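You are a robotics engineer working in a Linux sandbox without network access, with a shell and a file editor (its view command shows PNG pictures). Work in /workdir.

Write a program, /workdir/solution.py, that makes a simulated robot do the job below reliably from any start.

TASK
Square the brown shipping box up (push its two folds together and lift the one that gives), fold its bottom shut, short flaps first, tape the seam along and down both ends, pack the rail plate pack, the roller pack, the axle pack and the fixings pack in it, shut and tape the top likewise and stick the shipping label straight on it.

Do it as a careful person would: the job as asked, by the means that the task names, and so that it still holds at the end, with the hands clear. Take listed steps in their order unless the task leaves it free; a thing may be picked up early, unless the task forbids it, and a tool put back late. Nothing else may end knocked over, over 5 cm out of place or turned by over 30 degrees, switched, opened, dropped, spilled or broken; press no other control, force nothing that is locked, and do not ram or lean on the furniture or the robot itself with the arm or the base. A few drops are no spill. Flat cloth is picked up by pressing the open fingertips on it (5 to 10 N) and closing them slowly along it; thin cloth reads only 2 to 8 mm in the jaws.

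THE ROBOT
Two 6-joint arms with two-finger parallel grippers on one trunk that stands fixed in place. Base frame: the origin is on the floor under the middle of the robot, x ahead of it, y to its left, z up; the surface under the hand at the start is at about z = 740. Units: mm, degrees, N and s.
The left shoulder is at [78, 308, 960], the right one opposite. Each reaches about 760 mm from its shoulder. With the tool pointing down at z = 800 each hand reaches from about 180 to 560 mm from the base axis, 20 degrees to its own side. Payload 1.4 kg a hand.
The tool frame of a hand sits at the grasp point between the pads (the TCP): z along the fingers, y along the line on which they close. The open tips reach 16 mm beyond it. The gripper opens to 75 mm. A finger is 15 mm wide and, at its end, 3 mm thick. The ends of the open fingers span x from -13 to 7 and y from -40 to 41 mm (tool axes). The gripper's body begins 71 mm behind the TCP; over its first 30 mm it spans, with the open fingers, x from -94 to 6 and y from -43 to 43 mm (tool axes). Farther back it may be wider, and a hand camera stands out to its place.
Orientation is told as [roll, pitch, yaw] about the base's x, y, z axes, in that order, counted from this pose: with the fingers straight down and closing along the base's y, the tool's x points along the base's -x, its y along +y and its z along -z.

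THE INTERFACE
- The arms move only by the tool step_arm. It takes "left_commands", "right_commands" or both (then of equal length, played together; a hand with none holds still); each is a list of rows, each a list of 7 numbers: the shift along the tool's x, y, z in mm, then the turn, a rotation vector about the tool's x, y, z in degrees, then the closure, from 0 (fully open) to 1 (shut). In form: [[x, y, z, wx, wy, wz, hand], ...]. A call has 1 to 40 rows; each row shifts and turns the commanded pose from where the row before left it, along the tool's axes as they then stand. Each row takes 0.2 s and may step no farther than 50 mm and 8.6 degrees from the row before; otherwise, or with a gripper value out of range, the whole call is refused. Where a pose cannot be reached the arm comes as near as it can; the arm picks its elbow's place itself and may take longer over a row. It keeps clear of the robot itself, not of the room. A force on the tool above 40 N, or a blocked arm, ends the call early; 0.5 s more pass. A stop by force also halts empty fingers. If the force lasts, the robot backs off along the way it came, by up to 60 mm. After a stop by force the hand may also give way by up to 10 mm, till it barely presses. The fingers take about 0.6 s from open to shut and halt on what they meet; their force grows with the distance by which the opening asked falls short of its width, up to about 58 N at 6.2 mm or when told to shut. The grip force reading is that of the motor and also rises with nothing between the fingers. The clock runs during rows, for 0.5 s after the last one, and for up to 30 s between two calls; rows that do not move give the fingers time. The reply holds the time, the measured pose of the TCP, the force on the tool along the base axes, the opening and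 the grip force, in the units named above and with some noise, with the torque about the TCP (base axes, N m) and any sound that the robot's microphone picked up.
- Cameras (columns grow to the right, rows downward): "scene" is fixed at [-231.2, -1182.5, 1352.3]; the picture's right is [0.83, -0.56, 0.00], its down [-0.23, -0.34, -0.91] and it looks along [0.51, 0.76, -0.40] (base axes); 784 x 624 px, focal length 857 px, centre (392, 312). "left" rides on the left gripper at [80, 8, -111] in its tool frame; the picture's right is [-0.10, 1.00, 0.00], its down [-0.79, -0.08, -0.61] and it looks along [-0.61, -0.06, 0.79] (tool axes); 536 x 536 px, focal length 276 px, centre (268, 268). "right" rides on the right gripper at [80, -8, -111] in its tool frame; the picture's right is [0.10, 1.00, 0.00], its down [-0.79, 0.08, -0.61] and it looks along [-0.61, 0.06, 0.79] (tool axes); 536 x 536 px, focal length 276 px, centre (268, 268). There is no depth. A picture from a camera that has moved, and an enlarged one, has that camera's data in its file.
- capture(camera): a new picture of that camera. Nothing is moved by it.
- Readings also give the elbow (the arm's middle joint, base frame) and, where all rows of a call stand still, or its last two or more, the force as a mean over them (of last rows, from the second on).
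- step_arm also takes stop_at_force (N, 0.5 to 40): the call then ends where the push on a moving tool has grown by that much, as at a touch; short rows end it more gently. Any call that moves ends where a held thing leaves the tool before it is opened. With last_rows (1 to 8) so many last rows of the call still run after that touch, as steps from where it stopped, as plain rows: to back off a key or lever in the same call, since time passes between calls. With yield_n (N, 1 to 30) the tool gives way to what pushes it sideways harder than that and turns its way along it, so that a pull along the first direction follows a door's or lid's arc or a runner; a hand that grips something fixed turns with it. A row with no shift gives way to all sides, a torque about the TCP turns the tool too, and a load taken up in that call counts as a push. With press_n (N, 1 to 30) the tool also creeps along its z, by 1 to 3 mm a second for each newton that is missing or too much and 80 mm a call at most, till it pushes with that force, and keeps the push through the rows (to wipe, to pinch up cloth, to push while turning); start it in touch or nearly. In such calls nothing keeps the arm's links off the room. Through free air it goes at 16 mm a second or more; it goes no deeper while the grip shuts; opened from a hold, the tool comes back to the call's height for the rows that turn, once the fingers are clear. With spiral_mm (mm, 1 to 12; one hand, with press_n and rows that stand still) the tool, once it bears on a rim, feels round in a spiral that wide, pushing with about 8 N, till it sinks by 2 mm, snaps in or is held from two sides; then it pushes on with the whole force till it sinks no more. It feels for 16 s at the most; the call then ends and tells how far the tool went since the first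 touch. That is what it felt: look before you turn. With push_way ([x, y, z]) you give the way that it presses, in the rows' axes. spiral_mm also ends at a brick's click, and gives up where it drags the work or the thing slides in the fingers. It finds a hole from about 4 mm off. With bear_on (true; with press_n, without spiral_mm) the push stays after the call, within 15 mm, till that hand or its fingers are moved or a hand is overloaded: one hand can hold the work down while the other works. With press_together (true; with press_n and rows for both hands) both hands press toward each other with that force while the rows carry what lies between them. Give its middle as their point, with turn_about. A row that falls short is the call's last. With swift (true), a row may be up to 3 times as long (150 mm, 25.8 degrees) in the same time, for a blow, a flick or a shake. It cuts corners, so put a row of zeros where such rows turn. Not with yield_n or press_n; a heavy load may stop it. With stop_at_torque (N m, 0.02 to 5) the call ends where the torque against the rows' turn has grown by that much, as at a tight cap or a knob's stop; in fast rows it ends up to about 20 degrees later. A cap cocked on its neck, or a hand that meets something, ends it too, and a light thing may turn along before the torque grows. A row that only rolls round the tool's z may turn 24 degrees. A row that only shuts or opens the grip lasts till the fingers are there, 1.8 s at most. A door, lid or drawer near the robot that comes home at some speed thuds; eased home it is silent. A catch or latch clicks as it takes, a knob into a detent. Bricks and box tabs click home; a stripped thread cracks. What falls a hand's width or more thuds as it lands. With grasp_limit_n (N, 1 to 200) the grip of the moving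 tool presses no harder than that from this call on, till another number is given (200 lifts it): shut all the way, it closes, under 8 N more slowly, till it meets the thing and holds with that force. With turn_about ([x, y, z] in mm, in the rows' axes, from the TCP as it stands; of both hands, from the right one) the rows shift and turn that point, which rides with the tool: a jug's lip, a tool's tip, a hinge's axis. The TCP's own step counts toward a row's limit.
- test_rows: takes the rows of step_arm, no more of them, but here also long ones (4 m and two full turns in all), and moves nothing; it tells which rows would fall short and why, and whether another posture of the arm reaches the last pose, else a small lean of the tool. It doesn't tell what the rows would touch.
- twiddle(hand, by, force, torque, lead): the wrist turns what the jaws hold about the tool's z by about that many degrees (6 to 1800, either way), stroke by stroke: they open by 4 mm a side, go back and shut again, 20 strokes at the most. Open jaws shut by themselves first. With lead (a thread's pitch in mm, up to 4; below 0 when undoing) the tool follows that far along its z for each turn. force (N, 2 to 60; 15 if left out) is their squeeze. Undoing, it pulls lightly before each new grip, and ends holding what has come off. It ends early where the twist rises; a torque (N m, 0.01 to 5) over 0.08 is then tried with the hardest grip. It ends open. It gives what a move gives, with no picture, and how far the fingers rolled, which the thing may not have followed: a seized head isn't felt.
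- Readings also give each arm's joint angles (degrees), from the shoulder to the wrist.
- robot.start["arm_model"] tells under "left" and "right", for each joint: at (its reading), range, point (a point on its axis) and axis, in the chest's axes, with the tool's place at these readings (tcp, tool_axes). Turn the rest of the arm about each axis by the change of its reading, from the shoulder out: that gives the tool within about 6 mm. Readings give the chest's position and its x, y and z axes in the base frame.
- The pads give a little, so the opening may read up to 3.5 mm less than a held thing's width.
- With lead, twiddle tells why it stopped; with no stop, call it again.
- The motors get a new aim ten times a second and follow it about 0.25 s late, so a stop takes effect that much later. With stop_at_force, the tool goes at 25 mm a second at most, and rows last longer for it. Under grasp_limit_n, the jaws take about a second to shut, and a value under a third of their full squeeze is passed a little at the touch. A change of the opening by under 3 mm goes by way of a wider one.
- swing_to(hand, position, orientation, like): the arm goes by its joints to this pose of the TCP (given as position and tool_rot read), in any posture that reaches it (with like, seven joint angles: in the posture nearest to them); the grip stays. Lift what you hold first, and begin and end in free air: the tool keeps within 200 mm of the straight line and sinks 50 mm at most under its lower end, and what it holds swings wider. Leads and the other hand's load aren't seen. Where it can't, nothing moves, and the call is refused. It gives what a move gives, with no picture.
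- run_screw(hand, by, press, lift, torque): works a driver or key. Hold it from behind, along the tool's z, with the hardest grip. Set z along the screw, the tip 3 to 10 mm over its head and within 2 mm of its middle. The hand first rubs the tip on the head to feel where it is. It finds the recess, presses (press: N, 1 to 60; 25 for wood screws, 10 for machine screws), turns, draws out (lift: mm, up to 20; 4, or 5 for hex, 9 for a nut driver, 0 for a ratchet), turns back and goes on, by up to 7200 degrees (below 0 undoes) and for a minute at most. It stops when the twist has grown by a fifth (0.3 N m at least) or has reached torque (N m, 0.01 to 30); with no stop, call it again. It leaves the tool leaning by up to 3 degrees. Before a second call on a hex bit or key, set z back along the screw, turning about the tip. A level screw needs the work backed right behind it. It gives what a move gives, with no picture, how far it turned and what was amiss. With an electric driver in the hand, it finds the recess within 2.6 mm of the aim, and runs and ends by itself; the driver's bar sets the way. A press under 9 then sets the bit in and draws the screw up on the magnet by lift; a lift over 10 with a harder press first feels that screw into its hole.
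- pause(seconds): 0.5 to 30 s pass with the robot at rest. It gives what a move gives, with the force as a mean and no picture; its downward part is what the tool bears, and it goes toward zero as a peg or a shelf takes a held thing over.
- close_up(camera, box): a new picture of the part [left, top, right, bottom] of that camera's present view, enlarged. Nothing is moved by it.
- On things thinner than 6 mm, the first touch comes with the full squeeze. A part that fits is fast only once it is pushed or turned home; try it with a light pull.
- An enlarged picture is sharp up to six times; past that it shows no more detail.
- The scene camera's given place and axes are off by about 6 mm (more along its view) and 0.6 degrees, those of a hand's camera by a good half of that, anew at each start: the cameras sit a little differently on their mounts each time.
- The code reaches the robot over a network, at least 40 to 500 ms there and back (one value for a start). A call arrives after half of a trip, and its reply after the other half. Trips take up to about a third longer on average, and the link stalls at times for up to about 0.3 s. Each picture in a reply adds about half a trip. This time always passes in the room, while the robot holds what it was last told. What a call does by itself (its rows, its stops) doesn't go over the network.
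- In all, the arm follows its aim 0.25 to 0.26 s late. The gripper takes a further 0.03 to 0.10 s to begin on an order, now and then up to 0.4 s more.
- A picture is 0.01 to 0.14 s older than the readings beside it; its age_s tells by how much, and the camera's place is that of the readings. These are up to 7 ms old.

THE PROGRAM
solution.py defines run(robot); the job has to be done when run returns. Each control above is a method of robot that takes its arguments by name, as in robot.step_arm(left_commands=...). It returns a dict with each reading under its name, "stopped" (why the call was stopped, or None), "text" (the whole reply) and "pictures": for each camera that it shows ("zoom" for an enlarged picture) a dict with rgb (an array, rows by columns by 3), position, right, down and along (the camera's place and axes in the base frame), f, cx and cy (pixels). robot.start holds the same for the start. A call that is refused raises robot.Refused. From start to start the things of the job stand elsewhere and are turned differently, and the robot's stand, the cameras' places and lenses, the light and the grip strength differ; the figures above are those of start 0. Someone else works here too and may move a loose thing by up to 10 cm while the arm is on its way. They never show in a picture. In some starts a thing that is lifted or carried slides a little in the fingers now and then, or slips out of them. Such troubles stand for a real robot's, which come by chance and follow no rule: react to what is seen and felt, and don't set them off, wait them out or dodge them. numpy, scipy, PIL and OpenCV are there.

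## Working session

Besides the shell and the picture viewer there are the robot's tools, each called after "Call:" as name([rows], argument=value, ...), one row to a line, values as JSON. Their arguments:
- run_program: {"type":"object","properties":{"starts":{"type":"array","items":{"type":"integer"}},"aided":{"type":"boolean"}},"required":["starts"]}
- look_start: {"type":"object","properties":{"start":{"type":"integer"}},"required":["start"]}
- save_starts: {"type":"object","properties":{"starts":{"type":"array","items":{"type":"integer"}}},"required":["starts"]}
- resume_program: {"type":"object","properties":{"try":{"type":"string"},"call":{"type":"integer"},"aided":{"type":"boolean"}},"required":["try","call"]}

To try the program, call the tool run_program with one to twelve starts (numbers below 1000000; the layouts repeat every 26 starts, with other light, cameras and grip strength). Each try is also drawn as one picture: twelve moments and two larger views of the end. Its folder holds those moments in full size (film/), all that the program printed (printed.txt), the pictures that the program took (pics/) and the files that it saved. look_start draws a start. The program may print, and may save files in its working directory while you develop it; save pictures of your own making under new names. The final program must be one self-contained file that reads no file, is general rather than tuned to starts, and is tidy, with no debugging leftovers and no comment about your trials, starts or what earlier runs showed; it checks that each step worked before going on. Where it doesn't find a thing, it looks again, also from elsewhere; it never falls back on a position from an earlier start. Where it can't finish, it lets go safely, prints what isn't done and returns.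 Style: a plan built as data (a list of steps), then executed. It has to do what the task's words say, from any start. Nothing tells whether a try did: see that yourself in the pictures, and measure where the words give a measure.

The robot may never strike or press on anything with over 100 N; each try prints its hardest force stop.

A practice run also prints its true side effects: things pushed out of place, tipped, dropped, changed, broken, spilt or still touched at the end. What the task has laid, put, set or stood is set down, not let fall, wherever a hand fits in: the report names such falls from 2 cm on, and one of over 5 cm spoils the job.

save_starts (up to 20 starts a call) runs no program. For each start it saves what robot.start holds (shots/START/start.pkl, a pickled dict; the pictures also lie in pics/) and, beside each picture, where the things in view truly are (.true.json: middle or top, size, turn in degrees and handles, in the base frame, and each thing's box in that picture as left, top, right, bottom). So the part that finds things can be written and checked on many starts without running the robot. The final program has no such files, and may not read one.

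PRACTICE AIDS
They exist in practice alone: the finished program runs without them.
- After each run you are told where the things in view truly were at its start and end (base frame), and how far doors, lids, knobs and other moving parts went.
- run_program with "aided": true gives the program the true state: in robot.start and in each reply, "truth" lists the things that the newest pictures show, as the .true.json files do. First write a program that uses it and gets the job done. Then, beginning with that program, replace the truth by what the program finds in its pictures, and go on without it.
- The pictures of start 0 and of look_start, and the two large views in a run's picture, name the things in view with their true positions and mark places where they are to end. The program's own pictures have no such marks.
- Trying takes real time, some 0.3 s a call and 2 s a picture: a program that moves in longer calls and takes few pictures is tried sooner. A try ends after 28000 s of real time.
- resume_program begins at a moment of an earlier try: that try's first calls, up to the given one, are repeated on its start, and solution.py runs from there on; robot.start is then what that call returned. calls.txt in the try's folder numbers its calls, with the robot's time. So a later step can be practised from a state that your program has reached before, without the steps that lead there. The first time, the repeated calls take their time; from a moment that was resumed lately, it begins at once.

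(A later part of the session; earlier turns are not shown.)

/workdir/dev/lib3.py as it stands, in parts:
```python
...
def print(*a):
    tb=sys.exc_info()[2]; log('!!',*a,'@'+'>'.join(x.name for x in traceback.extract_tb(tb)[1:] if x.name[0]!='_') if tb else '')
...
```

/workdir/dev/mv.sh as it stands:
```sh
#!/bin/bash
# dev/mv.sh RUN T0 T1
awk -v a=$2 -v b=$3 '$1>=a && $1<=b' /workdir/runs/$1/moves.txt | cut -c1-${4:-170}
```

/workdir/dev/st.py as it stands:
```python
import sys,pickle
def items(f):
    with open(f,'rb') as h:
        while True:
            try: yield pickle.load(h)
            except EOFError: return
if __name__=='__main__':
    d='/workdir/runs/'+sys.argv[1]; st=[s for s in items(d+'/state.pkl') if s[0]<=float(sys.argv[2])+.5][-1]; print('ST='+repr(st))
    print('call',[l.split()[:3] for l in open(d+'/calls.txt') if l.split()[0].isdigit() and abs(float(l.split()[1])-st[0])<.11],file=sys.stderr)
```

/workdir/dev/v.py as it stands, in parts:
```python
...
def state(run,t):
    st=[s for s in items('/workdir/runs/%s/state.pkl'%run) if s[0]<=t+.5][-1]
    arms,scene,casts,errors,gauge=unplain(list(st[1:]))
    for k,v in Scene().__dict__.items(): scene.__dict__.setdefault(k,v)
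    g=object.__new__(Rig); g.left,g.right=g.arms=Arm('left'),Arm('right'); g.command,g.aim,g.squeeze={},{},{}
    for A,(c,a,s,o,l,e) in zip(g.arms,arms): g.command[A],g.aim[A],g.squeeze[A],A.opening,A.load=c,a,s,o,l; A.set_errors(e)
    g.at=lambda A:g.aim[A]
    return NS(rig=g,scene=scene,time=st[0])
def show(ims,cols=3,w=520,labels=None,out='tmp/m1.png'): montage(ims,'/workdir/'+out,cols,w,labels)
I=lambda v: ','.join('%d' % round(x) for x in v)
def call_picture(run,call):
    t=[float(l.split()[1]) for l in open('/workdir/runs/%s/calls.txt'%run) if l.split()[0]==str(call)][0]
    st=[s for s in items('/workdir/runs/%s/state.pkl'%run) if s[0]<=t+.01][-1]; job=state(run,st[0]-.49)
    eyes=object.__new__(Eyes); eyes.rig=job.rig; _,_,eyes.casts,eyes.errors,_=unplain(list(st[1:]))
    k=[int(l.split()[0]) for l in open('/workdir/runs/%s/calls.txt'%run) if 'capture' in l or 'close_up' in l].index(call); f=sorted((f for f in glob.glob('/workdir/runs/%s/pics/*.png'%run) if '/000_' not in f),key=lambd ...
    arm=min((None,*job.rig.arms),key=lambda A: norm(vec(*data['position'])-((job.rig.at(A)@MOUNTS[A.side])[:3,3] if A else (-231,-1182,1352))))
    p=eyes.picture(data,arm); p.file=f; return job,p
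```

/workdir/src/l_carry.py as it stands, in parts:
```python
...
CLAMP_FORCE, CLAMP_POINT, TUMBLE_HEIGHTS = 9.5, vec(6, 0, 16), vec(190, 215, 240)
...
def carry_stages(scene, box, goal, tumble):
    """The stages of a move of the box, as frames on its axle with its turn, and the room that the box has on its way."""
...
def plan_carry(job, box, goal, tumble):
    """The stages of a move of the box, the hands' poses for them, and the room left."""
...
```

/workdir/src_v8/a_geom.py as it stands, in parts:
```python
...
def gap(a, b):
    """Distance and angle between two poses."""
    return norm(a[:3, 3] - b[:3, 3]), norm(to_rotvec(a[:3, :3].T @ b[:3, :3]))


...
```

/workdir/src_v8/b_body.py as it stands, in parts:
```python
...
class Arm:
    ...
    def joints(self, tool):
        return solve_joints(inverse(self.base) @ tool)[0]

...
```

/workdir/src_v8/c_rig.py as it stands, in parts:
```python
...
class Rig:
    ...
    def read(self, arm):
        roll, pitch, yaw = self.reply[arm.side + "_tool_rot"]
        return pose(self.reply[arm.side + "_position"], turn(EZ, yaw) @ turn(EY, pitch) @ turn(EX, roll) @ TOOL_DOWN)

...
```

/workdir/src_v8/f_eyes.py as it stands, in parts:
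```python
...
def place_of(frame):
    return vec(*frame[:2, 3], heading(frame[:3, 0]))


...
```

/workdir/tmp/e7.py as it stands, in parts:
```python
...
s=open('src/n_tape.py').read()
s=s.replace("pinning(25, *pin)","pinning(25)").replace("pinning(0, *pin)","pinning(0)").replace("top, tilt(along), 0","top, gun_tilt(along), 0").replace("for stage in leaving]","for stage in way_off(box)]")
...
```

```bash
cd /workdir && cat dev/lib3.py; cat dev/exp.sh; cat src/z_plan.py
```

```text
# ---- dev harness
import pickle, time, builtins, sys, traceback
np.set_printoptions(precision=1, suppress=True, linewidth=170)
JOB=[None]; TRUE={}; GAUGE=[np.eye(4)]; T0=time.time(); NPIC=[0]
def now(): return JOB[0].rig.reply['time'] if JOB[0] else 0
def log(*a,f='log.txt'):
    for name in {f,'moves.txt'}:
        with open(name,'a') as h: builtins.print('%.0f'%now(),*a,file=h)
def print(*a):
    tb=sys.exc_info()[2]; log('!!',*a,'@'+'>'.join(x.name for x in traceback.extract_tb(tb)[1:] if x.name[0]!='_') if tb else '')
I=lambda v: ','.join('%d' % round(x) for x in v)
def things(t):
    if isinstance(t, dict): t = t.get('things', t)
    return {x['name'].replace('brown shipping box ', ''): x for x in t or []}
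def note_truth(r):
    for k,v in things(r.get('truth')).items(): TRUE[k]=dict(v,at=now())
def fresh(k): return k in TRUE and TRUE[k]['at']>=now()-.01
def true_state():
    t=TRUE; g=lambda k: '%d'%t[k]['now'] if fresh(k) and 'now' in t[k] else '?'
    w=g('left wall') if g('left wall')!='?' else g('right wall')
    fl=lambda e: '/'.join(g('%s %s flap'%(k,e)) for k in ('left','right','back','front'))
    return 'W%s b%s t%s'%(w,fl('bottom'),fl('top')) if t else ''
def true_middle():
    t=TRUE
    for a,b in (('left wall','right wall'),('brown shipping box','back wall')):
        if fresh(a) and fresh(b):
            yaw=heading(np.subtract(t['right wall']['centre'],t['left wall']['centre'])) if a=='left wall' else t['brown shipping box']['yaw']
            return flat_pose(*np.add(t[a]['centre'],t[b]['centre'])/2,wrap(yaw+80,180)-80)
def true_roll():
    for s in SIDES:
        if fresh(s+' wall') and fresh(s+' top flap') and TRUE[s+' top flap']['now']<20:
            d=np.subtract(TRUE[s+' top flap']['centre'],TRUE[s+' wall']['centre']); return ['r%d'%(round(heading((-np.sign(d[0])*-norm(d[:2]),-d[2]))/2)*2%360)]
    return []
def true_frame(k): return flat_pose(*TRUE[k]['centre'],TRUE[k]['yaw']) if fresh(k) else None
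def err(mine,true,per=360):
    if true is None or mine is None: return ''
    d=place_of(GAUGE[0]@mine)-place_of(true); return 'err %s'%I([d[0],d[1],wrap(d[2],per)])
def plain(o):
    if isinstance(o,np.ndarray): return ('np',o.tolist())
    if isinstance(o,(Box,Scene,Load)): return (type(o).__name__,plain(o.__dict__))
    if isinstance(o,Picture): return ('Picture',plain(dict(index=o.index,cast=o.cast,camera=o.camera,balls=o.balls.round(1),side=camera_name(o.arm),errors=o.arm.errors if o.arm else 0)))
    if isinstance(o,dict): return {k:plain(v) for k,v in o.items()}
    if isinstance(o,(list,tuple)): return [plain(v) for v in o]
    return o.item() if isinstance(o,np.generic) else o
def unplain(o):
    if isinstance(o,tuple):
        if o[0]=='np': return np.array(o[1]) if o[1]!=[] else np.zeros((0,4))
        if o[0]=='Picture': return load_picture(unplain(o[1]))
        x=object.__new__(globals()[o[0]]); x.__dict__.update(unplain(o[1])); return x
    if isinstance(o,dict): return {k:unplain(v) for k,v in o.items()}
    return [unplain(v) for v in o] if isinstance(o,list) else o
def record(f,*item):
    with open(f,'ab') as h: pickle.dump((now(),*plain(item)),h)
def save_state(job):
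    g=job.rig; record('state.pkl',[[g.command[A],g.aim[A],g.squeeze[A],A.opening,A.load,A.errors] for A in g.arms],job.scene,job.eyes.casts,job.eyes.errors,GAUGE[0])
def restore(robot,st):
    if not all(k in (robot.start.get('pictures') or {}) for k in ('scene','left','right')): robot.start['pictures']={k:robot.capture(camera=k)['pictures'][k] for k in ('scene','left','right')}; NPIC[0]=3
    job=Job(robot); g=job.rig; arms,job.scene,job.eyes.casts,job.eyes.errors,GAUGE[0]=unplain(list(st[1:]))
    for k,v in Scene().__dict__.items(): job.scene.__dict__.setdefault(k,v)
    for A,(c,a,s,o,l,e) in zip(g.arms,arms): g.command[A],g.aim[A],g.squeeze[A],A.opening,A.load=c,a,s,o,l; A.set_errors(e)
    return job
def hook(owner,name):
    def deco(f):
        old=getattr(owner,name) if owner else globals()[name]
        def _w(*a,**k): return f(old,*a,**k)
        setattr(owner,name,_w) if owner else globals().__setitem__(name,_w)
    return deco
@hook(Job,'__init__')
def _h(old,job,robot): old(job,robot); JOB[0]=job; note_truth(robot.start)
@hook(Job,'manages')
def _h(old,job,action,*a):
    log('==',action.__name__,*[x for x in a if not isinstance(x,list)],'(%d)'%(time.time()-T0))
    try: return old(job,action,*a)
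    except Exception: log('CRASH',traceback.format_exc()[-900:]); raise
@hook(Picture,'balance')
def _h(old,p,cast): old(p,cast); p.cast=np.array(cast)
@hook(Eyes,'shoot')
def _h(old,eyes,*a):
    robot=eyes.rig.robot
    class Spy:
        def __getattr__(s,k):
            def call(**kw): r=getattr(robot,k)(**kw); note_truth(r); return r
            return call
    eyes.rig.robot=Spy()
    try: p=old(eyes,*a)
    finally: eyes.rig.robot=robot
    p.index=NPIC[0]; NPIC[0]+=1; return p
@hook(Rig,'move')
def _h(old,g,paths,*a,**k):
    f=sys._getframe(2); tag=f.f_code.co_name[:9]
    try: old(g,paths,*a,**k)
    finally:
        note_truth(g.reply); job=JOB[0]; save_state(job); s=job.scene; F=s.box.frame if s.box is not None else np.eye(4)
        if tag in('square_bo','squeeze'): F=s.box.base
        snd=[l for l in g.reply['text'].splitlines() if 'heard' in l.lower()]; m=true_middle()
        full=true_state().split()+true_roll()+([I([*(inverse(GAUGE[0])@m)[:3,3],place_of(m)[2]])] if m is not None else []); st=' '.join(w for w in full if w not in getattr(log,'st',())); log.st=full
        log(tag,*['%s %s F%s'%(A.side[0].upper(),I(apply(inverse(F),g.tip(A) if A.load.name!='gun' else (g.at(A)@inverse(A.load.grip))[:3,3])),I(F[:3,:3].T@g.force(A))) for A in paths],'| '+st if st else '',*snd,f='moves.txt')
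        if 'out of reach' in g.reply['text']: log('!! text',[l for l in g.reply['text'].splitlines() if 'out of reach' in l][0][:250])
        if any(w in ' '.join(snd) for w in ('thud','crack')): log('!! sound',tag,*snd)
LAST=[None]
@hook(None,'fit')
def _h(old,*a,**k): LAST[0]=r=old(*a,**k); return r
Q=lambda: 'q%.2f/%.1f'%(LAST[0][1],max(LAST[0][2][:3]))
@hook(None,'calibrate')
def _h(old,eyes,pictures,*a):
    record('vision.pkl','calibrate',pictures); F=old(eyes,pictures,*a); T=true_frame('brown shipping box')
    if F is not None and T is not None: GAUGE[0]=pose(level(apply(T,85*EX)-apply(F,85*EX)))
    log('calibrated',Q(),I(GAUGE[0][:2,3]),*[I(a.errors[3:7]) for a in eyes.rig.arms]); return F
def finder(name,say):
    @hook(None,name)
    def _h(old,*a):
        record('vision.pkl',name,*a); r=old(*a); log(' ',name[5:] if 'find' in name else name,len(a[0]) if isinstance(a[0],list) else '',*(['NONE',Q(),[x for x in a if isinstance(x,str)]] if r is None else say(r,*a))); return r
finder('find_pack',lambda r,p,name,*a:(name[:4],I(place_of(r)),err(r,true_frame(name+' pack'),180),Q()))
finder('find_gun',lambda r,*a:(I(place_of(r)),err(r@pose((-139,52,0)),true_frame('red tape gun')),Q()))
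finder('find_feeder',lambda r,*a:(I(place_of(r)),err(r@pose(rot=turn(EZ,-90)),true_frame('shipping label')),Q()))
finder('find_box',lambda r,*a:('T%d'%r.turns,I(place_of(r.frame)),'s%d'%r.skew,I(r.upper.values()),err(r.frame,true_middle()),Q(),true_state()))
finder('find_in_hand',lambda r,p,name,s,grip:(name[:4],I(r[:3,3]-grip[:3,3]),I(to_rotvec(grip[:3,:3].T@r[:3,:3]))))
finder('taped',lambda r,*a:(r,))
@hook(None,'fit_on_table')
def _h(old,pics,colour,solids,guesses,*a,**k):
    r=old(pics,colour,solids,guesses,*a,**k); who=sys._getframe(2).f_code.co_name
    if who in('centre_in_box','<lambda>'):
        record('vision.pkl','fit_on_table',pics,colour,solids,guesses,*a); log('  lies',colour[:4],'NONE' if r is None else I(place_of(inverse(guesses[0])@r)),Q())
    return r
@hook(None,'find_board')
def _h(old,table,flat): r=old(table,flat); log('  board',I(place_of(r)),'edges',I(find_table_edges(table))); return r
@hook(None,'choose')
def _h(old,arm,*a,**k):
    p,r=best_posture(arm,*a,**k); log('  choose',arm.side,round(r),I(p),f='log.txt' if r<5 else 'moves.txt')
    if r<-8: raise Trouble("the %s arm has no room for this" % arm.side)
    return p
@hook(None,'plan_pinning')
def _h(old,job,box,tries):
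    r=old(job,box,tries)
    if tries>100: log('  pin',round(r[1]),I(r[0]))
    return r
def steps(job,first,last=99):
    for text,*step in PLAN[first:last]:
        if not job.gets_through(*step): log('!! FAILED',text); return False
    log('DONE'); return True
def explain(g,arm,goal,blocks):
    out=[]; o=g.other(arm).shape(g.at(g.other(arm)))[0]
    for e in (g.aim[arm],goal):
        b,sp=arm.shape(e); c=clearances(b,blocks); k=int(c.argmin()); B=min(blocks,key=lambda x:clearances(b[k:k+1],[x])[0])
        out.append('[q%s spare%d ball%d:%d vs %s other%d]'%(I(arm.joints(e)-arm.errors[:6]),sp,k,c[k],I(B[1]),between(b,o)))
    return ' '.join(out)
@hook(Rig,'travel')
def _h(old,g,arm,goal,blocks,*a):
    try: old(g,arm,goal,blocks,*a)
    except Trouble as t:
        if 'free way' in str(t): log('!! why',explain(g,arm,goal,blocks))
        raise
#!/bin/bash
# usage: dev/exp.sh [TRY TIME] < extra code   (when resuming: defines ST and prints the call number)
cd /workdir; cat > dev/cur_exp.py; ( cat src/[a-z]_*.py dev/lib3.py; [ -n "$1" ] && python3 dev/st.py $1 $2; cat dev/cur_exp.py ) > solution.py; python3 -c "import solution" && echo built
# ---------------------------------------------------------------- the plan

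def put_gun_back(job):
    """Slides the gun to where it lay, or as near to that as the hand reaches."""
    scene = job.scene
    right_gun(job)
    inward, middle = unit(level(ARM_BASE["right"] - scene.gun_home[:3, 3])), pose((-130, 48, 0))
    changes = sorted(itertools.product((0, 10, 20, 30), range(-20, 21, 5)), key=lambda change: norm(vec(*change) * (1, 2)))
    places = (shifted(scene.gun_home, shift * inward) @ middle @ pose(rot=turn(EZ, angle)) @ inverse(middle) for shift, angle in changes)
    goal = next((place for place in places if sliding_grip(job, place)[1] > 2), scene.gun_home)
    if strayed(scene.gun, goal, 20, 8):
        slide_gun(job, goal)
    if strayed(scene.gun @ middle, scene.gun_home @ middle, 45, 26):
        raise Trouble("the tape gun is not back in its place")


def hands_clear(job):
    for arm in job.rig.arms:
        job.rig.travel(arm, lookout(arm), obstacles(job, arm))
        if arm in job.rig.adrift:
            job.rig.anchor(arm)


def let_go(job):
    """Stops pressing, sets down what the hands hold and takes them clear."""
    rig, scene = job.rig, job.scene
    rig.move({arm: rig.at(arm) for arm in rig.arms}, rest=2)
    for arm in rig.arms:
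        if arm.load.weight and rig.width(arm) < 12:
            arm.load = Load()
        if arm.load.name == "gun":
            lay_gun_down(job)
        elif arm.load.name in scene.packs:
            rig.travel(arm, above(scene.packs[arm.load.name] @ arm.load.grip), scene.blocks(arm.load.name))
            release_pack(job, arm, scene.packs[arm.load.name])
        elif rig.squeeze[arm]:
            arm.load = Load()
            rig.jaws(arm, min(75, rig.width(arm) + 25))
    hands_clear(job)


def look_again(job):
    scene = job.scene
    if scene.gun_home is not None:
        pictures = [job.eyes.shoot(arm) for arm in (None, *job.rig.arms)]
        scene.doubts += [scene.box.folded(*fold) for fold in FOLDS if not scene.box.lying]
        see_box(job, pictures)
        job.manages(see_gun, pictures)
        for name in list(scene.packs):
            seen = job.manages(see_pack, name, pictures)
            if scene.box.turns == 3 and (not seen or np.all(np.abs(inverse(scene.box.frame) @ scene.packs[name])[:2, 3] < (HALF_LENGTH, HALF_WIDTH))):
                del scene.packs[name]  # it is looked for in the box later
        if not scene.box.lying and strayed(scene.box_home, scene.box.frame, 45, 10):
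            job.manages(carry_box, scene.box_home)


def closing(end):
    return [("fold the %s's short flaps" % end, fold_short_flaps), ("turn the box for shutting its %s" % end, set_box_askew),
            *[("fold the %s's %s long flap" % (end, name), fold_long_flap, name) for name in LONG_POSTURES], ("tape the %s" % end, tape_seam)]


def packing(name):
    return [("put the %s pack in" % name, put_in_box, name), ("see that the %s pack lies right" % name, centre_in_box, name)]


PLAN = [("find the things", survey),
        ("move the packs out of the way", clear_work_place),
        ("square the box up", square_box),
        ("stand the box bottom up", turn_box, 1),
        *closing("bottom"),
        ("turn the box over", turn_box, 3),
        *[step for name in STACKS for step in packing(name)],
        *closing("top"),
        ("stick the label on", stick_label),
        ("see that the label is straight", check_label),
        ("put the tape gun back", put_gun_back),
        ("take the hands clear", hands_clear)]
ATTEMPTS = 6


class Job:
    def __init__(self, robot):
        self.rig, self.scene = Rig(robot), Scene()
        self.eyes = Eyes(self.rig)

    def manages(self, action, *arguments):
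        try:
            action(self, *arguments)
        except (Trouble, self.rig.robot.Refused) as trouble:
            print("Trouble:", trouble)
            return False
        return True

    def gets_through(self, action, *arguments):
        """Tries a step several times, letting go and looking again in between."""
        for _ in range(ATTEMPTS):
            if self.manages(action, *arguments):
                return True
            if not all(any(self.manages(remedy) for _ in range(3)) for remedy in (let_go, look_again)):
                break
        return False


def run(robot):
    job = Job(robot)
    for number, (_, *step) in enumerate(PLAN):
        if not job.gets_through(*step):
            print("Not done:", "; ".join(text for text, *_ in PLAN[number:]))
            return
    print("The box is packed, taped and labelled.")
```

```bash
cd /workdir && cat src/l_carry.py; sed -n 1,200p runs/067_start90/log.txt | awk '$1>330 && $1<500' | cut -c1-200
```

```text
# ---------------------------------------------------------------- carrying and turning the box
# The box hangs between the shut left fingertips, a pivot, and the open right ones, which turn it.

CLAMP_FORCE, CLAMP_POINT, TUMBLE_HEIGHTS = 9.5, vec(6, 0, 16), vec(190, 215, 240)


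def pivot_pose(axle, away, lean_x, lean_y, roll):
    return axle @ touching(vec(-END_WALL - away, 0, -5), -EX, pointing(lean_x, lean_y, roll))


def fork_pose(axle, away, cone, sweep):
    across = vec(0, cos(sweep), -sin(sweep))
    along, side = across * sin(cone) - EX * cos(cone), -across * cos(cone) - EX * sin(cone)
    return axle @ tip_at((END_WALL + away) * EX, np.column_stack([side, np.cross(along, side), along]), CLAMP_POINT)


def carry_stages(scene, box, goal, tumble):
    """The stages of a move of the box, as frames on its axle with its turn, and the room that the box has on its way."""
    toward_top = 26 * EY * (box.turns > 1)  # the hands have more room so, when the box stands on its bottom
    first, last = (state.frame @ pose(state.height * EZ + turn(EX, -90 * state.turns) @ toward_top) for state in (box, box.moved(goal, tumble)))
    hull, things = moved_balls(inverse(first) @ box.middle, box.hull()), scene.blocks("box", "table")
    for lifted in TABLE + TUMBLE_HEIGHTS - norm(toward_top) if tumble else first[2, 3] + (vec(22, 100) if box.turns % 3 else vec(4)):
        high = [shifted(axle, (lifted - axle[2, 3]) * EZ) for axle in (first, last)]
        stages = [(first, 0.0), *((blend(*high, share), 90 * share * tumble) for share in np.linspace(0, 1, 7)), (last, 90.0 * tumble)]
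        rooms = [min(clearances(moved_balls(axle @ pose(rot=turn(EX, lag - turned)), hull), things).min() for lag in (0, 7.5)[:1 + (0 < i < 8) * tumble])
                 for i, (axle, turned) in enumerate(stages)]
        if min(rooms) > min(10, rooms[0] - 3, rooms[-1] - 3):
            break
    return stages, min(rooms[-1], min(rooms[1:]) + max(0, 15 - rooms[0]))


def plan_carry(job, box, goal, tumble):
    """The stages of a move of the box, the hands' poses for them, and the room left."""
    left, right = job.rig.arms
    after, blocks = box.moved(goal, tumble), job.scene.blocks("box")
    stages, box_room = carry_stages(job.scene, box, goal, tumble)
    checks = [(stages[i], away, blocks + state.blocks()) for i, state in ((0, box), (-1, after)) for away in (0, 40)]
    checks += [(stages[i], 0, blocks) for i in (1, 4, 7)]

    def fork_cases(cone, sweep):
        for (axle, turned), away, near in checks:
            tool = fork_pose(axle, away, cone, sweep + turned)
            yield tool, near
            if near is blocks:
                yield right.pressing(tool, -CLAMP_FORCE * axle[:3, 0]), []

    pivot, left_room = best_posture(left, lambda *lean: [(pivot_pose(axle, away, *lean), near) for (axle, _), away, near in checks],
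                                    [(38, 50, 62), (-25, 15, 45), (-50, 0, 50)], tries=40)
    sweeps = (65, 80, 110) if box.turns == 3 else (-15, 60 - 40 * tumble, 110)
    (cone, sweep), right_room = best_posture(right, fork_cases, [(22, 32, 42 if tumble else 82), sweeps], 75, tries=40)

    def hands(stage, away=0.0, force=0.0):
        axle, turned = stage
        return {left: left.pressing(pivot_pose(axle, away, *pivot), force * axle[:3, 0]),
                right: right.pressing(fork_pose(axle, away, cone, sweep + turned), -force * axle[:3, 0], CLAMP_POINT)}

    return stages, hands, min(left_room, right_room, box_room)


def together(moments):
    """Turns a list of poses by arm into lists of poses by arm."""
    return {arm: [moment[arm] for moment in moments] for arm in moments[0]}


def carry_box(job, goal, tumble=False):
    rig, scene, box = job.rig, job.scene, job.scene.box
    stages, hands, room = plan_carry(job, box, goal, tumble)
    if room < -6:
        raise Trouble("there is no room to move the box")
    for arm, tool in hands(stages[0], 40).items():
        rig.travel(arm, tool, scene.blocks(), 75 * (arm is rig.right))
    box, scene.box_home = expect_box(job), goal
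    stages = carry_stages(scene, box, goal, tumble)[0]
    rig.move(together([hands(stages[0]), hands(stages[0], 0, CLAMP_FORCE)]), speed=60, rest=1)
    scene.doubts = [box, box.moved(goal, tumble)]
    rig.move(together([hands(stage, 0, CLAMP_FORCE) for stage in stages[1:-1]]), speed=90, spin=22)
    axle, turned = stages[-1]
    rig.move(hands((shifted(axle, -2 * EZ), turned), 0, CLAMP_FORCE), speed=60, rest=1)
    rig.move(together([hands(stages[-1]), hands(stages[-1], 40)]), speed=60, rest=1)
    scene.box, scene.doubts = box.moved(goal, tumble), [box.moved(goal)] * tumble
    if see_box(job).turns != box.turns + tumble or strayed(goal, scene.box.frame, 35, 12):
        raise Trouble("the box has not arrived")


def box_places(scene, usual, shifts, skews):
    """Places for the box round a usual one, the best first; it may overhang the table's edge a little."""
    places = [(max(usual[0], scene.front_edge + 85) + dx, usual[1] + dy, usual[2] + skew) for dx, dy, skew in itertools.product(range(-60, 31, 15), shifts, skews)]
    places = [place for place in places if place[0] >= scene.front_edge + 40]
    places.sort(key=lambda place: norm((vec(*place) - usual) * (1, 1, 4)) + 2 * max(0, scene.front_edge + 85 - place[0]))
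    return [flat_pose(x, y, TABLE, yaw) for x, y, yaw in places]


def first_with_room(places, *measures):
    """The first place that has ample room by all measures, the cheapest of which comes first, or else the one with most."""
    best, most, ample = None, -8.0, 14.0
    for place in places:
        room = 99.0
        for measure in measures:
            if room > most + 2:
                room, ample = min(room, measure(place)), ample - (measure is measures[-1])
        if room > most + 2:
            best, most = place, room
        if most > ample:
            break
    if best is None:
        raise Trouble("there is no place with room for this")
    return best


def turn_box(job, turns):
    """Rolls the box away from the robot, a quarter turn at a time, to where the hands can reach into it."""
    scene = job.scene
    while scene.box.turns < turns:
        box, places = scene.box, box_places(scene, (365, -20, -92), range(-140, 61, 20), (0, -8, 8))
        goal = first_with_room(places, lambda place: 490 - norm(place[:2, 3] - ARM_BASE["left"][:2]) if box.turns == 2 else 99,
                               lambda place: carry_stages(scene, box.moved(place), place, True)[1],
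                               lambda place: plan_carry(job, box.moved(place), place, True)[2])
        if plan_carry(job, box, goal, True)[2] < 1:
            nearby = [blend(box.frame, goal, share) for share in (0.3, 0.6)]
            start = first_with_room(nearby + places, lambda place: carry_stages(scene, box, place, False)[1],
                                    lambda place: plan_carry(job, box.moved(place), goal, True)[2])
            if strayed(box.frame, start, 12, 5):
                carry_box(job, start)
        carry_box(job, goal, True)


332   box 3 T0 456,-334,-85 s88 0,0,0,0 err 1,0,0 q0.90/1.6 W2 b0/0/?/? t0/0/?/?
340 == square_box (591)
353   box 3 T0 454,-335,-86 s88 0,0,0,0 err -1,-2,0 q0.91/1.4 W2 b0/0/0/0 t?/0/?/?
407   box 3 T0 458,-233,-85 s0 0,0,0,0 err 3,0,0 q0.92/1.7 W89 b?/0/0/1 t?/0/0/0
407 == turn_box 1 (699)
424   box 2 T0 461,-230,-85 s0 0,0,0,0 err 6,4,0 q0.92/3.7 W89 b0/0/0/? t1/0/?/?
440   box 2 NONE q0.13/17.5 []
440   box 3 NONE q0.02/6.5 []
450   box 3 NONE q0.22/3.1 []
457   box 6 T0 332,-34,-69 s41 0,0,0,0 err 2,0,0 q0.98/1.1 W48 b0/0/1/0 t0/0/0/1
457 !! Trouble: the box has not arrived @turn_box>carry_box
457 == let_go (785)
466 == look_again (793)
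466   box 3 T0 335,-35,-68 s41 0,0,0,0 err 4,0,0 q0.99/2.0 W48 b0/0/1/? t0/?/0/1
466 == see_gun (796)
466   gun 3 674,-727,1  q0.94/3.7
466 == see_pack rail plate (798)
466   pack 3 rail 394,337,6 err 2,1,0 q1.00/2.3
466 == see_pack roller (799)
466   pack 3 roll 395,268,174 err 3,1,1 q1.00/2.1
466 == see_pack axle (801)
466   pack 3 axle 520,352,6 err 3,2,0 q0.89/3.7
466 == see_pack fixings (802)
466   pack 3 fixi 568,220,-41 err 5,0,1 q0.89/2.8
466 == turn_box 1 (802)
487 !! why [q-25,-3,81,77,0,0 spare10 ball39:48 vs 280,450,31 other436] [q-11,62,89,59,67,16 spare20 ball17:-6 vs 900,1500,370 other331]
487 !! Trouble: there is no free way for the right arm @turn_box>carry_box>travel
487 == let_go (838)
492 == look_again (843)
492   box 3 T0 334,-36,-69 s41 0,0,0,0 err 3,-1,0 q0.99/2.0 W48 b?/0/1/? t0/?/0/1
492 == see_gun (846)
492   gun 3 674,-727,1  q0.96/3.7
492 == see_pack rail plate (848)
492   pack 3 rail 394,336,6 err 3,0,0 q1.00/2.3
492 == see_pack roller (849)
492   pack 3 roll 395,266,173 err 3,-1,0 q1.00/2.1
492 == see_pack axle (850)
492   pack 3 axle 520,350,6 err 4,0,0 q0.89/3.7
492 == see_pack fixings (851)
492   pack 3 fixi 567,218,-41 err 5,-2,1 q0.89/2.8
492 == turn_box 1 (852)
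```

```bash
cd /workdir && dev/mv.sh 067_start90 405 442 200; echo; dev/mv.sh 067_start64 412 460 200; echo; grep -n "turn_box" -A12 runs/063_start90/moves.txt | head -40 | cut -c1-200; ls runs/067_start90 runs/067_start90/film
```

```text
407 square_bo R 225,-32,183 F0,-1,0 | W89 b?/0/0/1 455,-233,828,-85
407   box 3 T0 458,-233,-85 s0 0,0,0,0 err 3,0,0 q0.92/1.7 W89 b?/0/0/1 t?/0/0/0
407 == turn_box 1 (699)
417 travel L -169,2,87 F0,0,0 | b0/0/0/? t1/0/?/? 455,-233,829,-85
424 travel R 169,5,87 F5,1,-2 
424   box 2 T0 461,-230,-85 s0 0,0,0,0 err 6,4,0 q0.92/3.7 W89 b0/0/0/? t1/0/?/?
428 carry_box L -124,-3,91 F-10,-1,0 R 124,5,85 F7,1,-1 | b0/0/?/? t1/0/0/? 455,-230,830,-84
435 carry_box L -304,-103,258 F0,1,0 R -89,-96,247 F0,0,1 | W75 b0/1/0/? t0/0/0/? 339,-75,826,-66
437 carry_box L -304,-101,155 F1,2,-1 R -90,-94,147 F1,0,1 | W45 b0/1/1/? t0/0/0/1 331,-38,804,-68
440 carry_box L -367,-98,129 F0,1,-1 R -33,-91,132 F0,-2,0 | W42 b0/0/1/? 332,-40,802,-69
440   box 2 NONE q0.13/17.5 []
440   box 3 NONE q0.02/6.5 []

414 square_bo R 225,-31,179 F0,0,0 | W92 b?/0/0/0 454,-227,828,-86
414   box 3 T0 456,-228,-87 s-2 0,0,0,0 err 2,-1,-1 q0.94/1.7 W92 b?/0/0/0 t?/0/0/0
414 == turn_box 1 (684)
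423 travel L -169,4,87 F0,-1,1 | b0/0/?/? t1/0/0/? 454,-227,829,-86
431 travel R 169,6,86 F4,1,-2 | b0/0/0/? t1/0/?/?
431   box 1 T0 453,-235,-86 s-3 0,0,0,0 err -1,-8,1 q0.98/2.6 W92 b0/0/0/? t1/0/?/?
434 carry_box L -124,-1,90 F-8,1,-1 R 125,5,83 F7,1,-1 | W89 453,-234,829,-86
441 carry_box L -308,-99,257 F-1,1,1 R -88,-89,255 F4,-2,3 | W107 b?/0/0/0 t?/6/-1/0 r356 331,-90,877,-100
444 carry_box L -302,-92,165 F0,0,2 R -87,-87,149 F3,-1,5 | W135 b0/0/?/? t8/4/-4/-1 r340 317,-64,827,-85
446 carry_box L -369,-91,133 F0,1,1 R -32,-84,129 F0,-1,0 | W133 b0/0/1/? t3/1/0/? r358 329,-48,808,-86
446   box 2 NONE q0.25/16.7 []
446   box 3 NONE q0.26/9.0 []
453 travel L -298,38,344 F-1,0,-1 | W107 b?/0/1/1 t?/1/0/0 r0 329,-80,824,-87
457 travel R 389,-65,345 F0,0,1 | b0/0/1/? t2/1/0/?
457   box 3 T0 335,-77,-87 s-14 0,0,0,0 err 6,3,0 q0.90/3.4 W107 b0/0/1/? t2/1/0/?
457 !! Trouble: the box has not arrived @turn_box>carry_box
457 == let_go (758)
459 let_go L -337,38,344 F0,0,-1 R 358,-29,343 F0,1,1 
460 travel L -337,38,344 F-1,0,0 

118:273 == turn_box 1 (493)
119-290 travel L -168,4,93 F0,0,1 | b0/0/?/? t0/0/0/? 452,-255,829,-82
120-296 travel R 168,2,85 F-2,-1,0 | b0/0/0/? t0/0/?/?
121-296   box 2 T0 458,-252,-82 s0 0,0,0,0 err 7,3,0 q0.91/3.3 W90 b0/0/0/? t0/0/?/?
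122-298 carry_box L -124,-1,95 F-8,0,0 R 125,0,83 F8,0,0 | W89 t0/0/0/? 451,-252,829,-82
123-302 carry_box L -226,-58,111 F-5,3,-2 R 19,-103,106 F6,-1,-1 | W96 357,-159,836,-93
124-303 carry_box L -225,-57,95 F-7,1,2 R 21,-100,85 F7,-1,0 | W92 358,-159,829,-93
125-305 carry_box L -268,-51,88 F1,1,0 R 61,-107,84 F-1,-1,0 | W90 b0/0/?/? 358,-162,829,-93
126-305   box 2 NONE q0.22/6.6 []
127-305   box 3 NONE q1.00/11.0 []
128-311 travel L -420,-22,344 F-1,-1,-1 | b0/0/0/0 t0/0/0/0
129-314 travel R 271,-25,346 F0,1,-2 | b0/0/0/? t0/0/0/?
130-314   box 3 T0 363,-162,-93 s0 0,0,0,0 err 5,0,0 q0.96/2.5 W90 b0/0/0/? t0/0/0/?
--
135:322 !! Trouble: the box is not to be seen @turn_box>carry_box>expect_box>see_box>seek
136-322 == let_go (584)
137-325 let_go L -168,3,91 F1,0,-1 R 168,7,87 F1,-1,1 | b0/0/0/0
138-328 travel L -422,-28,342 F0,-1,-2 
139-332 travel R 270,-15,347 F1,0,0 | b0/0/0/?
140-332 == look_again (593)
141-332   box 3 T0 362,-162,-94 s0 0,0,0,0 err 5,0,0 q0.96/2.5 W90 b0/0/0/? t0/0/0/?
142-332 == see_gun (595)
143-332   gun 3 676,-725,1  q0.96/3.7
144-332 == see_pack rail plate (597)
145-332   pack 3 rail 395,338,6 err 4,1,0 q1.00/2.3
146-332 == see_pack roller (597)
147-332   pack 3 roll 379,253,171 err 3,0,0 q1.00/2.6
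--
152:332 == turn_box 1 (600)
153-352 travel L -168,2,90 F1,1,0 | b0/?/0/0 t0/?/0/0
154-356 travel R 167,6,86 F0,0,0 | b0/0/?/0 t0/0/0/?
155-356   box 2 NONE q1.00/11.6 []
156-356   box 3 NONE q1.00/11.4 []
157:356 !! Trouble: the box is not to be seen @turn_box>carry_box>expect_box>see_box>seek
158-356 == let_go (648)
159-359 let_go L -169,3,90 F1,0,0 R 167,6,86 F0,0,0 | b0/0/0/0
160-362 travel L -422,-30,344 F0,1,-1 
161-365 travel R 270,-14,347 F0,0,0 | b0/0/0/?
162-365 == look_again (656)
163-365   box 3 T0 362,-162,-94 s0 0,0,0,0 err 5,0,0 q0.96/2.5 W90 b0/0/0/? t0/0/0/?
runs/067_start90:
calls.txt
film
film.png
log.txt
moves.txt
pics
printed.txt
solution.py
state.pkl
vision.pkl

runs/067_start90/film:
00_0s.png
01_48s.png
02_165s.png
03_261s.png
04_467s.png
05_573s.png
06_647s.png
07_763s.png
08_917s.png
09_1043s.png
10_1208s.png
11_1248s.png
```

```bash
cd /workdir && cat dev/v.py; grep -n "" runs/067_start64/calls.txt | awk -F'[ :]+' '1' | sed -n '1,3p'; grep -E " 4(3[0-9]|4[0-6])\.[0-9]" runs/067_start64/calls.txt | cut -c1-160; ls runs/067_start64/pics | head -5; ls runs/067_start64/pics | wc -l; cat src/d_things.py
```

```text
# offline replay of the finders: exec(open('dev/v.py').read()); for t,name,args in vcalls('057_start28','find_gun'): ...
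exec(open('/workdir/dev/off.py').read())
import json,os,pickle
from st import items
RUN=[None]
def load_picture(d):
    fs=sorted((f for f in glob.glob('/workdir/runs/%s/pics/*.png'%RUN[0]) if '/000_' not in f),key=lambda f:int(os.path.basename(f).split('_')[0])); f=fs[d['index']]
    data=json.load(open(f[:-3]+'json')); data['rgb']=cv2.imread(f)[...,::-1].copy()
    arm=None
    if d['side']!='scene': arm=Arm(d['side']); arm.set_errors(d['errors'])
    p=Picture(data,d['cast'],arm,np.vstack([ARM_FEET,d['balls']])); p.camera=d['camera']; p.file=f; return p
def unplain(o):
    if isinstance(o,tuple):
        if o[0]=='np': return np.array(o[1]) if o[1]!=[] else np.zeros((0,4))
        if o[0]=='Picture': return load_picture(unplain(o[1]))
        x=object.__new__(globals()[o[0]]); x.__dict__.update(unplain(o[1])); return x
    if isinstance(o,dict): return {k:unplain(v) for k,v in o.items()}
    return [unplain(v) for v in o] if isinstance(o,list) else o
def vcalls(run,name=None,t0=0,t1=1e9):
    RUN[0]=run
    for it in items('/workdir/runs/%s/vision.pkl'%run):
        if (name is None or it[1]==name) and t0-.5<=it[0]<=t1+.5: RUN[0]=run; yield it[0],it[1],unplain(list(it[2:]))
def state(run,t):
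    st=[s for s in items('/workdir/runs/%s/state.pkl'%run) if s[0]<=t+.5][-1]
    arms,scene,casts,errors,gauge=unplain(list(st[1:]))
    for k,v in Scene().__dict__.items(): scene.__dict__.setdefault(k,v)
    g=object.__new__(Rig); g.left,g.right=g.arms=Arm('left'),Arm('right'); g.command,g.aim,g.squeeze={},{},{}
    for A,(c,a,s,o,l,e) in zip(g.arms,arms): g.command[A],g.aim[A],g.squeeze[A],A.opening,A.load=c,a,s,o,l; A.set_errors(e)
    g.at=lambda A:g.aim[A]
    return NS(rig=g,scene=scene,time=st[0])
def show(ims,cols=3,w=520,labels=None,out='tmp/m1.png'): montage(ims,'/workdir/'+out,cols,w,labels)
I=lambda v: ','.join('%d' % round(x) for x in v)
def call_picture(run,call):
    t=[float(l.split()[1]) for l in open('/workdir/runs/%s/calls.txt'%run) if l.split()[0]==str(call)][0]
    st=[s for s in items('/workdir/runs/%s/state.pkl'%run) if s[0]<=t+.01][-1]; job=state(run,st[0]-.49)
    eyes=object.__new__(Eyes); eyes.rig=job.rig; _,_,eyes.casts,eyes.errors,_=unplain(list(st[1:]))
    k=[int(l.split()[0]) for l in open('/workdir/runs/%s/calls.txt'%run) if 'capture' in l or 'close_up' in l].index(call); f=sorted((f for f in glob.glob('/workdir/runs/%s/pics/*.png'%run) if '/000_' not in f),key=lambda f:int(os.path.basename(f).split('_')[0]))[k]; data=json.load(open(f[:-3]+'json')); data['rgb']=cv2.imread(f)[...,::-1].copy()
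    arm=min((None,*job.rig.arms),key=lambda A: norm(vec(*data['position'])-((job.rig.at(A)@MOUNTS[A.side])[:3,3] if A else (-231,-1182,1352))))
    p=eyes.picture(data,arm); p.file=f; return job,p
1:1 1.1 s pause
2:2 3.3 s step_arm
3:3 5.5 s step_arm
223 430.9 s step_arm
224 431.0 s close_up
225 433.9 s step_arm
226 441.1 s step_arm
227 443.7 s step_arm
228 445.9 s step_arm
229 446.0 s close_up
230 446.2 s capture
000_left.json
000_left.png
000_right.json
000_right.png
000_scene.json
376
# ---------------------------------------------------------------- the things

CARD, FLAP = 3.5, 85.0
HALF_LENGTH, HALF_WIDTH, HALF_DEPTH = 120.0, 85.0, 50.7  # from the box's middle to its creases
END_WALL = HALF_LENGTH + CARD
# A flap: the way its wall faces, that wall's distance from the middle, half the flap's width, and how much lower it is creased.
FLAPS = {"left": (180, HALF_LENGTH, 82, CARD), "right": (0, HALF_LENGTH, 82, CARD),
         "far": (90, HALF_WIDTH, 117, 0), "near": (-90, HALF_WIDTH, 117, 0)}
SHORT_REST, LONG_REST = 90.0, 53.0  # where creased flaps spring back to
FOLDS = [(0, 0, 0), (SHORT_REST, 0, 0), (SHORT_REST, LONG_REST, 0), (SHORT_REST, LONG_REST, LONG_REST), (SHORT_REST, 90, 90)]
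FLAT_ENDS = (-HALF_LENGTH - 2, HALF_LENGTH + 2 * HALF_WIDTH)
PACKS = {"rail plate": vec(155, 43, 28), "roller": vec(82, 44, 30), "axle": vec(74, 40, 22), "fixings": vec(70, 46, 34)}
LABEL, LABEL_HEIGHT = vec(114, 76), 75.0
GUN_HEIGHT, HUB = 29.0, vec(-103, 62, 25)
GUN_OVER = pose((0, 72, 0), turn(EX, 180))  # half a turn about its handle
GUN_BALLS = np.array([(0, 0, 15, 13), (0, 0, -15, 13), (-35, 15, 0, 28), (-80, 60, 0, 32), (-104, 85, 0, 32),
                      (-128, 60, 0, 32), (-104, 35, 0, 32), (-230, 36, 0, 18), (-275, 36, 0, 18)], float)


def face_up(frame):
    return frame[2, 2] > 0.5


class Box:
    """The box. Its frame lies on the table under its middle, x along it to the right and y away from the robot.

    Turns counts how often it has been rolled away from the robot by a quarter turn. The upper flaps are those on top or,
    while it lies on a wall, those toward the robot; 0 is open and 90 shut. Skew is how far its walls fall short of square.
    """

    def __init__(self, frame, turns=0, upper=None, lower=None, skew=0.0):
        self.frame, self.turns, self.lying, self.skew = frame, turns, turns % 2 == 0, skew
        self.upper, self.lower = dict(upper or dict.fromkeys(FLAPS, 0.0)), dict(lower or dict.fromkeys(FLAPS, 0.0))

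    def moved(self, frame, tumbled=False):
        if tumbled and not self.lying:
            return Box(frame, self.turns + 1, self.lower, self.upper, -self.skew)
        return Box(frame, self.turns + tumbled, self.upper, self.lower, self.skew)

    def folded(self, short, far, near):
        return Box(self.frame, self.turns, dict(left=short, right=short, far=far, near=near), self.lower, self.skew)

    @property
    def height(self):
        return HALF_WIDTH * cos(self.skew) + CARD if self.lying else HALF_DEPTH + (1.5 if self.lower["near"] > 45 else FLAP)

    @property
    def top(self):
        return self.height + HALF_DEPTH + CARD

    @property
    def middle(self):
        return self.frame @ pose(self.height * EZ, turn(EX, 90 * self.lying))

    @property
    def base(self):
        """The frame under the wall on which it lies."""
        return self.frame @ pose(-HALF_WIDTH * sin(self.skew) * EX)

    def flap(self, name, angle, lower=False):
        """The frame of a flap: on its crease, with x out of its outer face and z toward its edge."""
        facing, distance, _, drop = FLAPS[name]
        end = self.middle @ pose(rot=turn(EX, 180 * lower)) @ pose((HALF_DEPTH - drop) * EZ, turn(EZ, facing))
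        skewed = turn(EZ, self.skew if lower else -self.skew)
        return end @ (pose(distance * EX, skewed) if drop else pose(distance * skewed @ EX)) @ pose(rot=turn(EY, -angle))

    def blocks(self, **angles):
        blocks = []
        for name, (_, _, half, drop) in FLAPS.items():
            blocks.append(block(self.flap(name, 0), (0, -half - 3, drop - 2 * HALF_DEPTH), (CARD, half + 3, drop)))
            for frame in (self.flap(name, angles.get(name, self.upper[name])), self.flap(name, self.lower[name], lower=True)):
                blocks.append(block(frame, (0, -half, 0), (CARD, half, FLAP)))
        return blocks

    def hull(self):
        """Balls of no size all over it, in the frame of its middle."""
        local = apply(inverse(self.middle), np.vstack(corners(self.blocks())))
        return speckle(block(np.eye(4), local.min(axis=0), local.max(axis=0)))


def tube(base, angle):
    """The box lying on a wall, with its short walls raised by an angle."""
    return Box(base @ pose(HALF_WIDTH * cos(angle) * EX), skew=90 - max(angle, 2))


class Scene:
    """Where the things were last seen or put; doubts are other states in which the box may have been left.

    A pack's frame is its middle, with x along it; the gun's is its roller, with x toward the nose and y toward the blade;
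    the feeder's lies under its label, with x along that; the instruction board's is the middle of its foot.
    """

    def __init__(self):
        self.front_edge = self.left_edge = self.box = self.box_home = self.gun = self.gun_home = self.feeder = self.board = None
        self.packs, self.doubts = {}, []

    @property
    def table(self):
        """Which part of a map is the table."""
        return (MAP_X > self.front_edge) & (MAP_Y < self.left_edge)

    def fixtures(self):
        return [block(self.feeder, (-34, -60, 0), (86, 60, LABEL_HEIGHT)),
                block(self.board @ pose(rot=turn(EY, 27)), (-3, -215, -60), (170, 215, 305))]

    def blocks(self, *without):
        """What stands in the arms' way."""
        things = {"table": [TABLE_BLOCK], "fixtures": STAND_BLOCKS + self.fixtures(),
                  "label": [block(self.feeder, (*-LABEL / 2, 0), (*LABEL / 2, LABEL_HEIGHT + 1))],
                  **{name: [(frame, PACKS[name] / 2)] for name, frame in self.packs.items()}}
        if self.gun is not None:
            things["gun"] = [block(self.gun, (-160, -12, -GUN_HEIGHT), (12, 114, GUN_HEIGHT)), block(self.gun, (-290, 26, -16), (-160, 46, 16))]
        if self.box is not None:
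            things["box"] = self.box.blocks()
        return [each for name, blocks in things.items() if name not in without for each in blocks]
```

```bash
cd /workdir && cat > tmp/t1.py <<'EOF'
exec(open('dev/v.py').read())
for run,t in (('067_start64',431),('067_start90',424)):
    job=state(run,t); s=job.scene; box=s.box; L,R=job.rig.arms
    goal=state(run,t+4).scene.box_home; print(run,I(place_of(box.frame)),I(place_of(goal)),'feeder',I(place_of(s.feeder)))
    stages,hands,room=plan_carry(job,box,goal,True); print('room',room,carry_stages(s,box,goal,True)[1])
    for st in stages:
        h0,h1=hands(st),hands(st,0,CLAMP_FORCE)
        print(I(st[0][:3,3]),st[1],*['%s q%s lead %d/%d qc %s'%(A.side[0],I(A.joints(h0[A])-A.errors[:6]),*gap(h0[A],h1[A]),I(A.joints(h1[A])-A.errors[:6])) for A in (L,R)])
    print('cone', math.degrees(math.acos(-hands(stages[0])[R][:3,2]@stages[0][0][:3,0])),'left', math.degrees(math.acos(hands(stages[0])[L][:3,2]@stages[0][0][:3,0])))
ims=[call_picture('067_start64',c)[1].rgb for c in (224,229,230,231)]
show(ims,2,600)
EOF
python3 tmp/t1.py
```

```text
067_start64 456,-228,-87 350,-40,-84 feeder 506,26,-2
room 2.978380744004307 11.278298598255326
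456,-228,828 0.0 l q-37,41,108,-21,-17,-64 lead 53/10 qc -39,40,106,-27,-22,-66 r q-34,59,92,27,85,15 lead 26/5 qc -31,60,93,30,86,15
456,-228,980 0.0 l q-36,25,94,9,-17,-64 lead 47/9 qc -39,25,93,3,-22,-65 r q-34,39,89,48,85,17 lead 23/4 qc -31,39,90,51,86,17
438,-197,980 15.0 l q-35,17,104,6,-18,-63 lead 45/9 qc -37,18,103,1,-23,-65 r q-31,33,94,52,76,26 lead 24/4 qc -28,33,95,55,78,26
421,-165,980 30.0 l q-32,10,113,5,-19,-62 lead 42/8 qc -35,11,112,0,-24,-63 r q-27,29,97,57,68,36 lead 24/5 qc -25,29,98,60,70,36
403,-134,980 45.0 l q-30,3,121,5,-21,-61 lead 40/8 qc -32,4,120,0,-26,-62 r q-23,27,98,63,61,45 lead 23/5 qc -20,27,99,66,64,45
385,-103,980 60.0 l q-27,-4,127,6,-23,-59 lead 37/8 qc -29,-4,127,1,-28,-60 r q-18,26,98,70,55,55 lead 23/4 qc -15,25,99,73,59,55
368,-71,980 75.0 l q-23,-11,133,8,-25,-57 lead 34/8 qc -25,-11,132,3,-31,-58 r q-12,26,97,77,52,65 lead 21/4 qc -10,26,97,79,55,65
350,-40,980 90.0 l q-18,-18,138,12,-29,-53 lead 30/7 qc -20,-18,137,8,-34,-55 r q-7,28,95,84,50,74 lead 20/3 qc -5,28,96,86,54,74
350,-40,876 90.0 l q-18,-2,154,-21,-28,-53 lead 33/8 qc -20,-2,153,-24,-34,-55 r q-7,39,105,64,50,74 lead 20/3 qc -5,39,105,66,53,74
cone 37.30244097267537 left 47.67726033656539
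067_start90 458,-233,-85 350,-40,-84 feeder 507,27,-2
room 3.8170556304815015 11.77907530774034
458,-233,828 0.0 l q-37,42,104,-15,-20,-61 lead 53/9 qc -39,41,102,-21,-24,-62 r q-34,62,86,38,85,7 lead 26/5 qc -31,62,87,41,85,7
458,-233,980 0.0 l q-37,27,89,15,-20,-61 lead 45/9 qc -39,27,88,8,-24,-62 r q-34,43,83,59,85,8 lead 23/4 qc -31,43,83,61,85,8
440,-201,980 15.0 l q-35,20,99,12,-22,-59 lead 43/8 qc -37,20,98,6,-26,-61 r q-31,35,92,55,76,24 lead 24/5 qc -28,35,93,58,77,24
422,-169,980 30.0 l q-32,13,108,11,-23,-58 lead 41/8 qc -34,13,107,5,-28,-59 r q-27,30,96,58,67,34 lead 24/5 qc -25,30,97,62,70,34
404,-137,980 45.0 l q-29,6,116,11,-25,-56 lead 38/8 qc -31,6,115,5,-30,-57 r q-23,26,98,63,60,44 lead 24/5 qc -20,26,98,67,63,44
386,-104,980 60.0 l q-26,-1,123,12,-27,-53 lead 35/8 qc -28,-1,122,7,-32,-55 r q-18,25,98,70,54,55 lead 24/5 qc -15,25,99,73,58,55
368,-72,980 75.0 l q-22,-7,128,14,-30,-50 lead 32/7 qc -23,-7,127,9,-35,-51 r q-12,25,97,77,50,65 lead 22/4 qc -10,25,98,79,54,65
350,-40,980 90.0 l q-17,-13,133,18,-34,-46 lead 29/7 qc -18,-13,132,14,-39,-47 r q-7,26,96,84,49,75 lead 20/4 qc -4,26,96,85,53,75
350,-40,876 90.0 l q-17,1,148,-12,-34,-46 lead 31/7 qc -18,0,148,-16,-39,-47 r q-7,37,106,63,49,75 lead 20/4 qc -4,37,106,65,53,75
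cone 38.9137310247677 left 45.59039552943127[ WARN:0@2.385] global loadsave.cpp:1063 imwrite_ Unsupported depth image for selected encoder is fallbacked to CV_8U.
```

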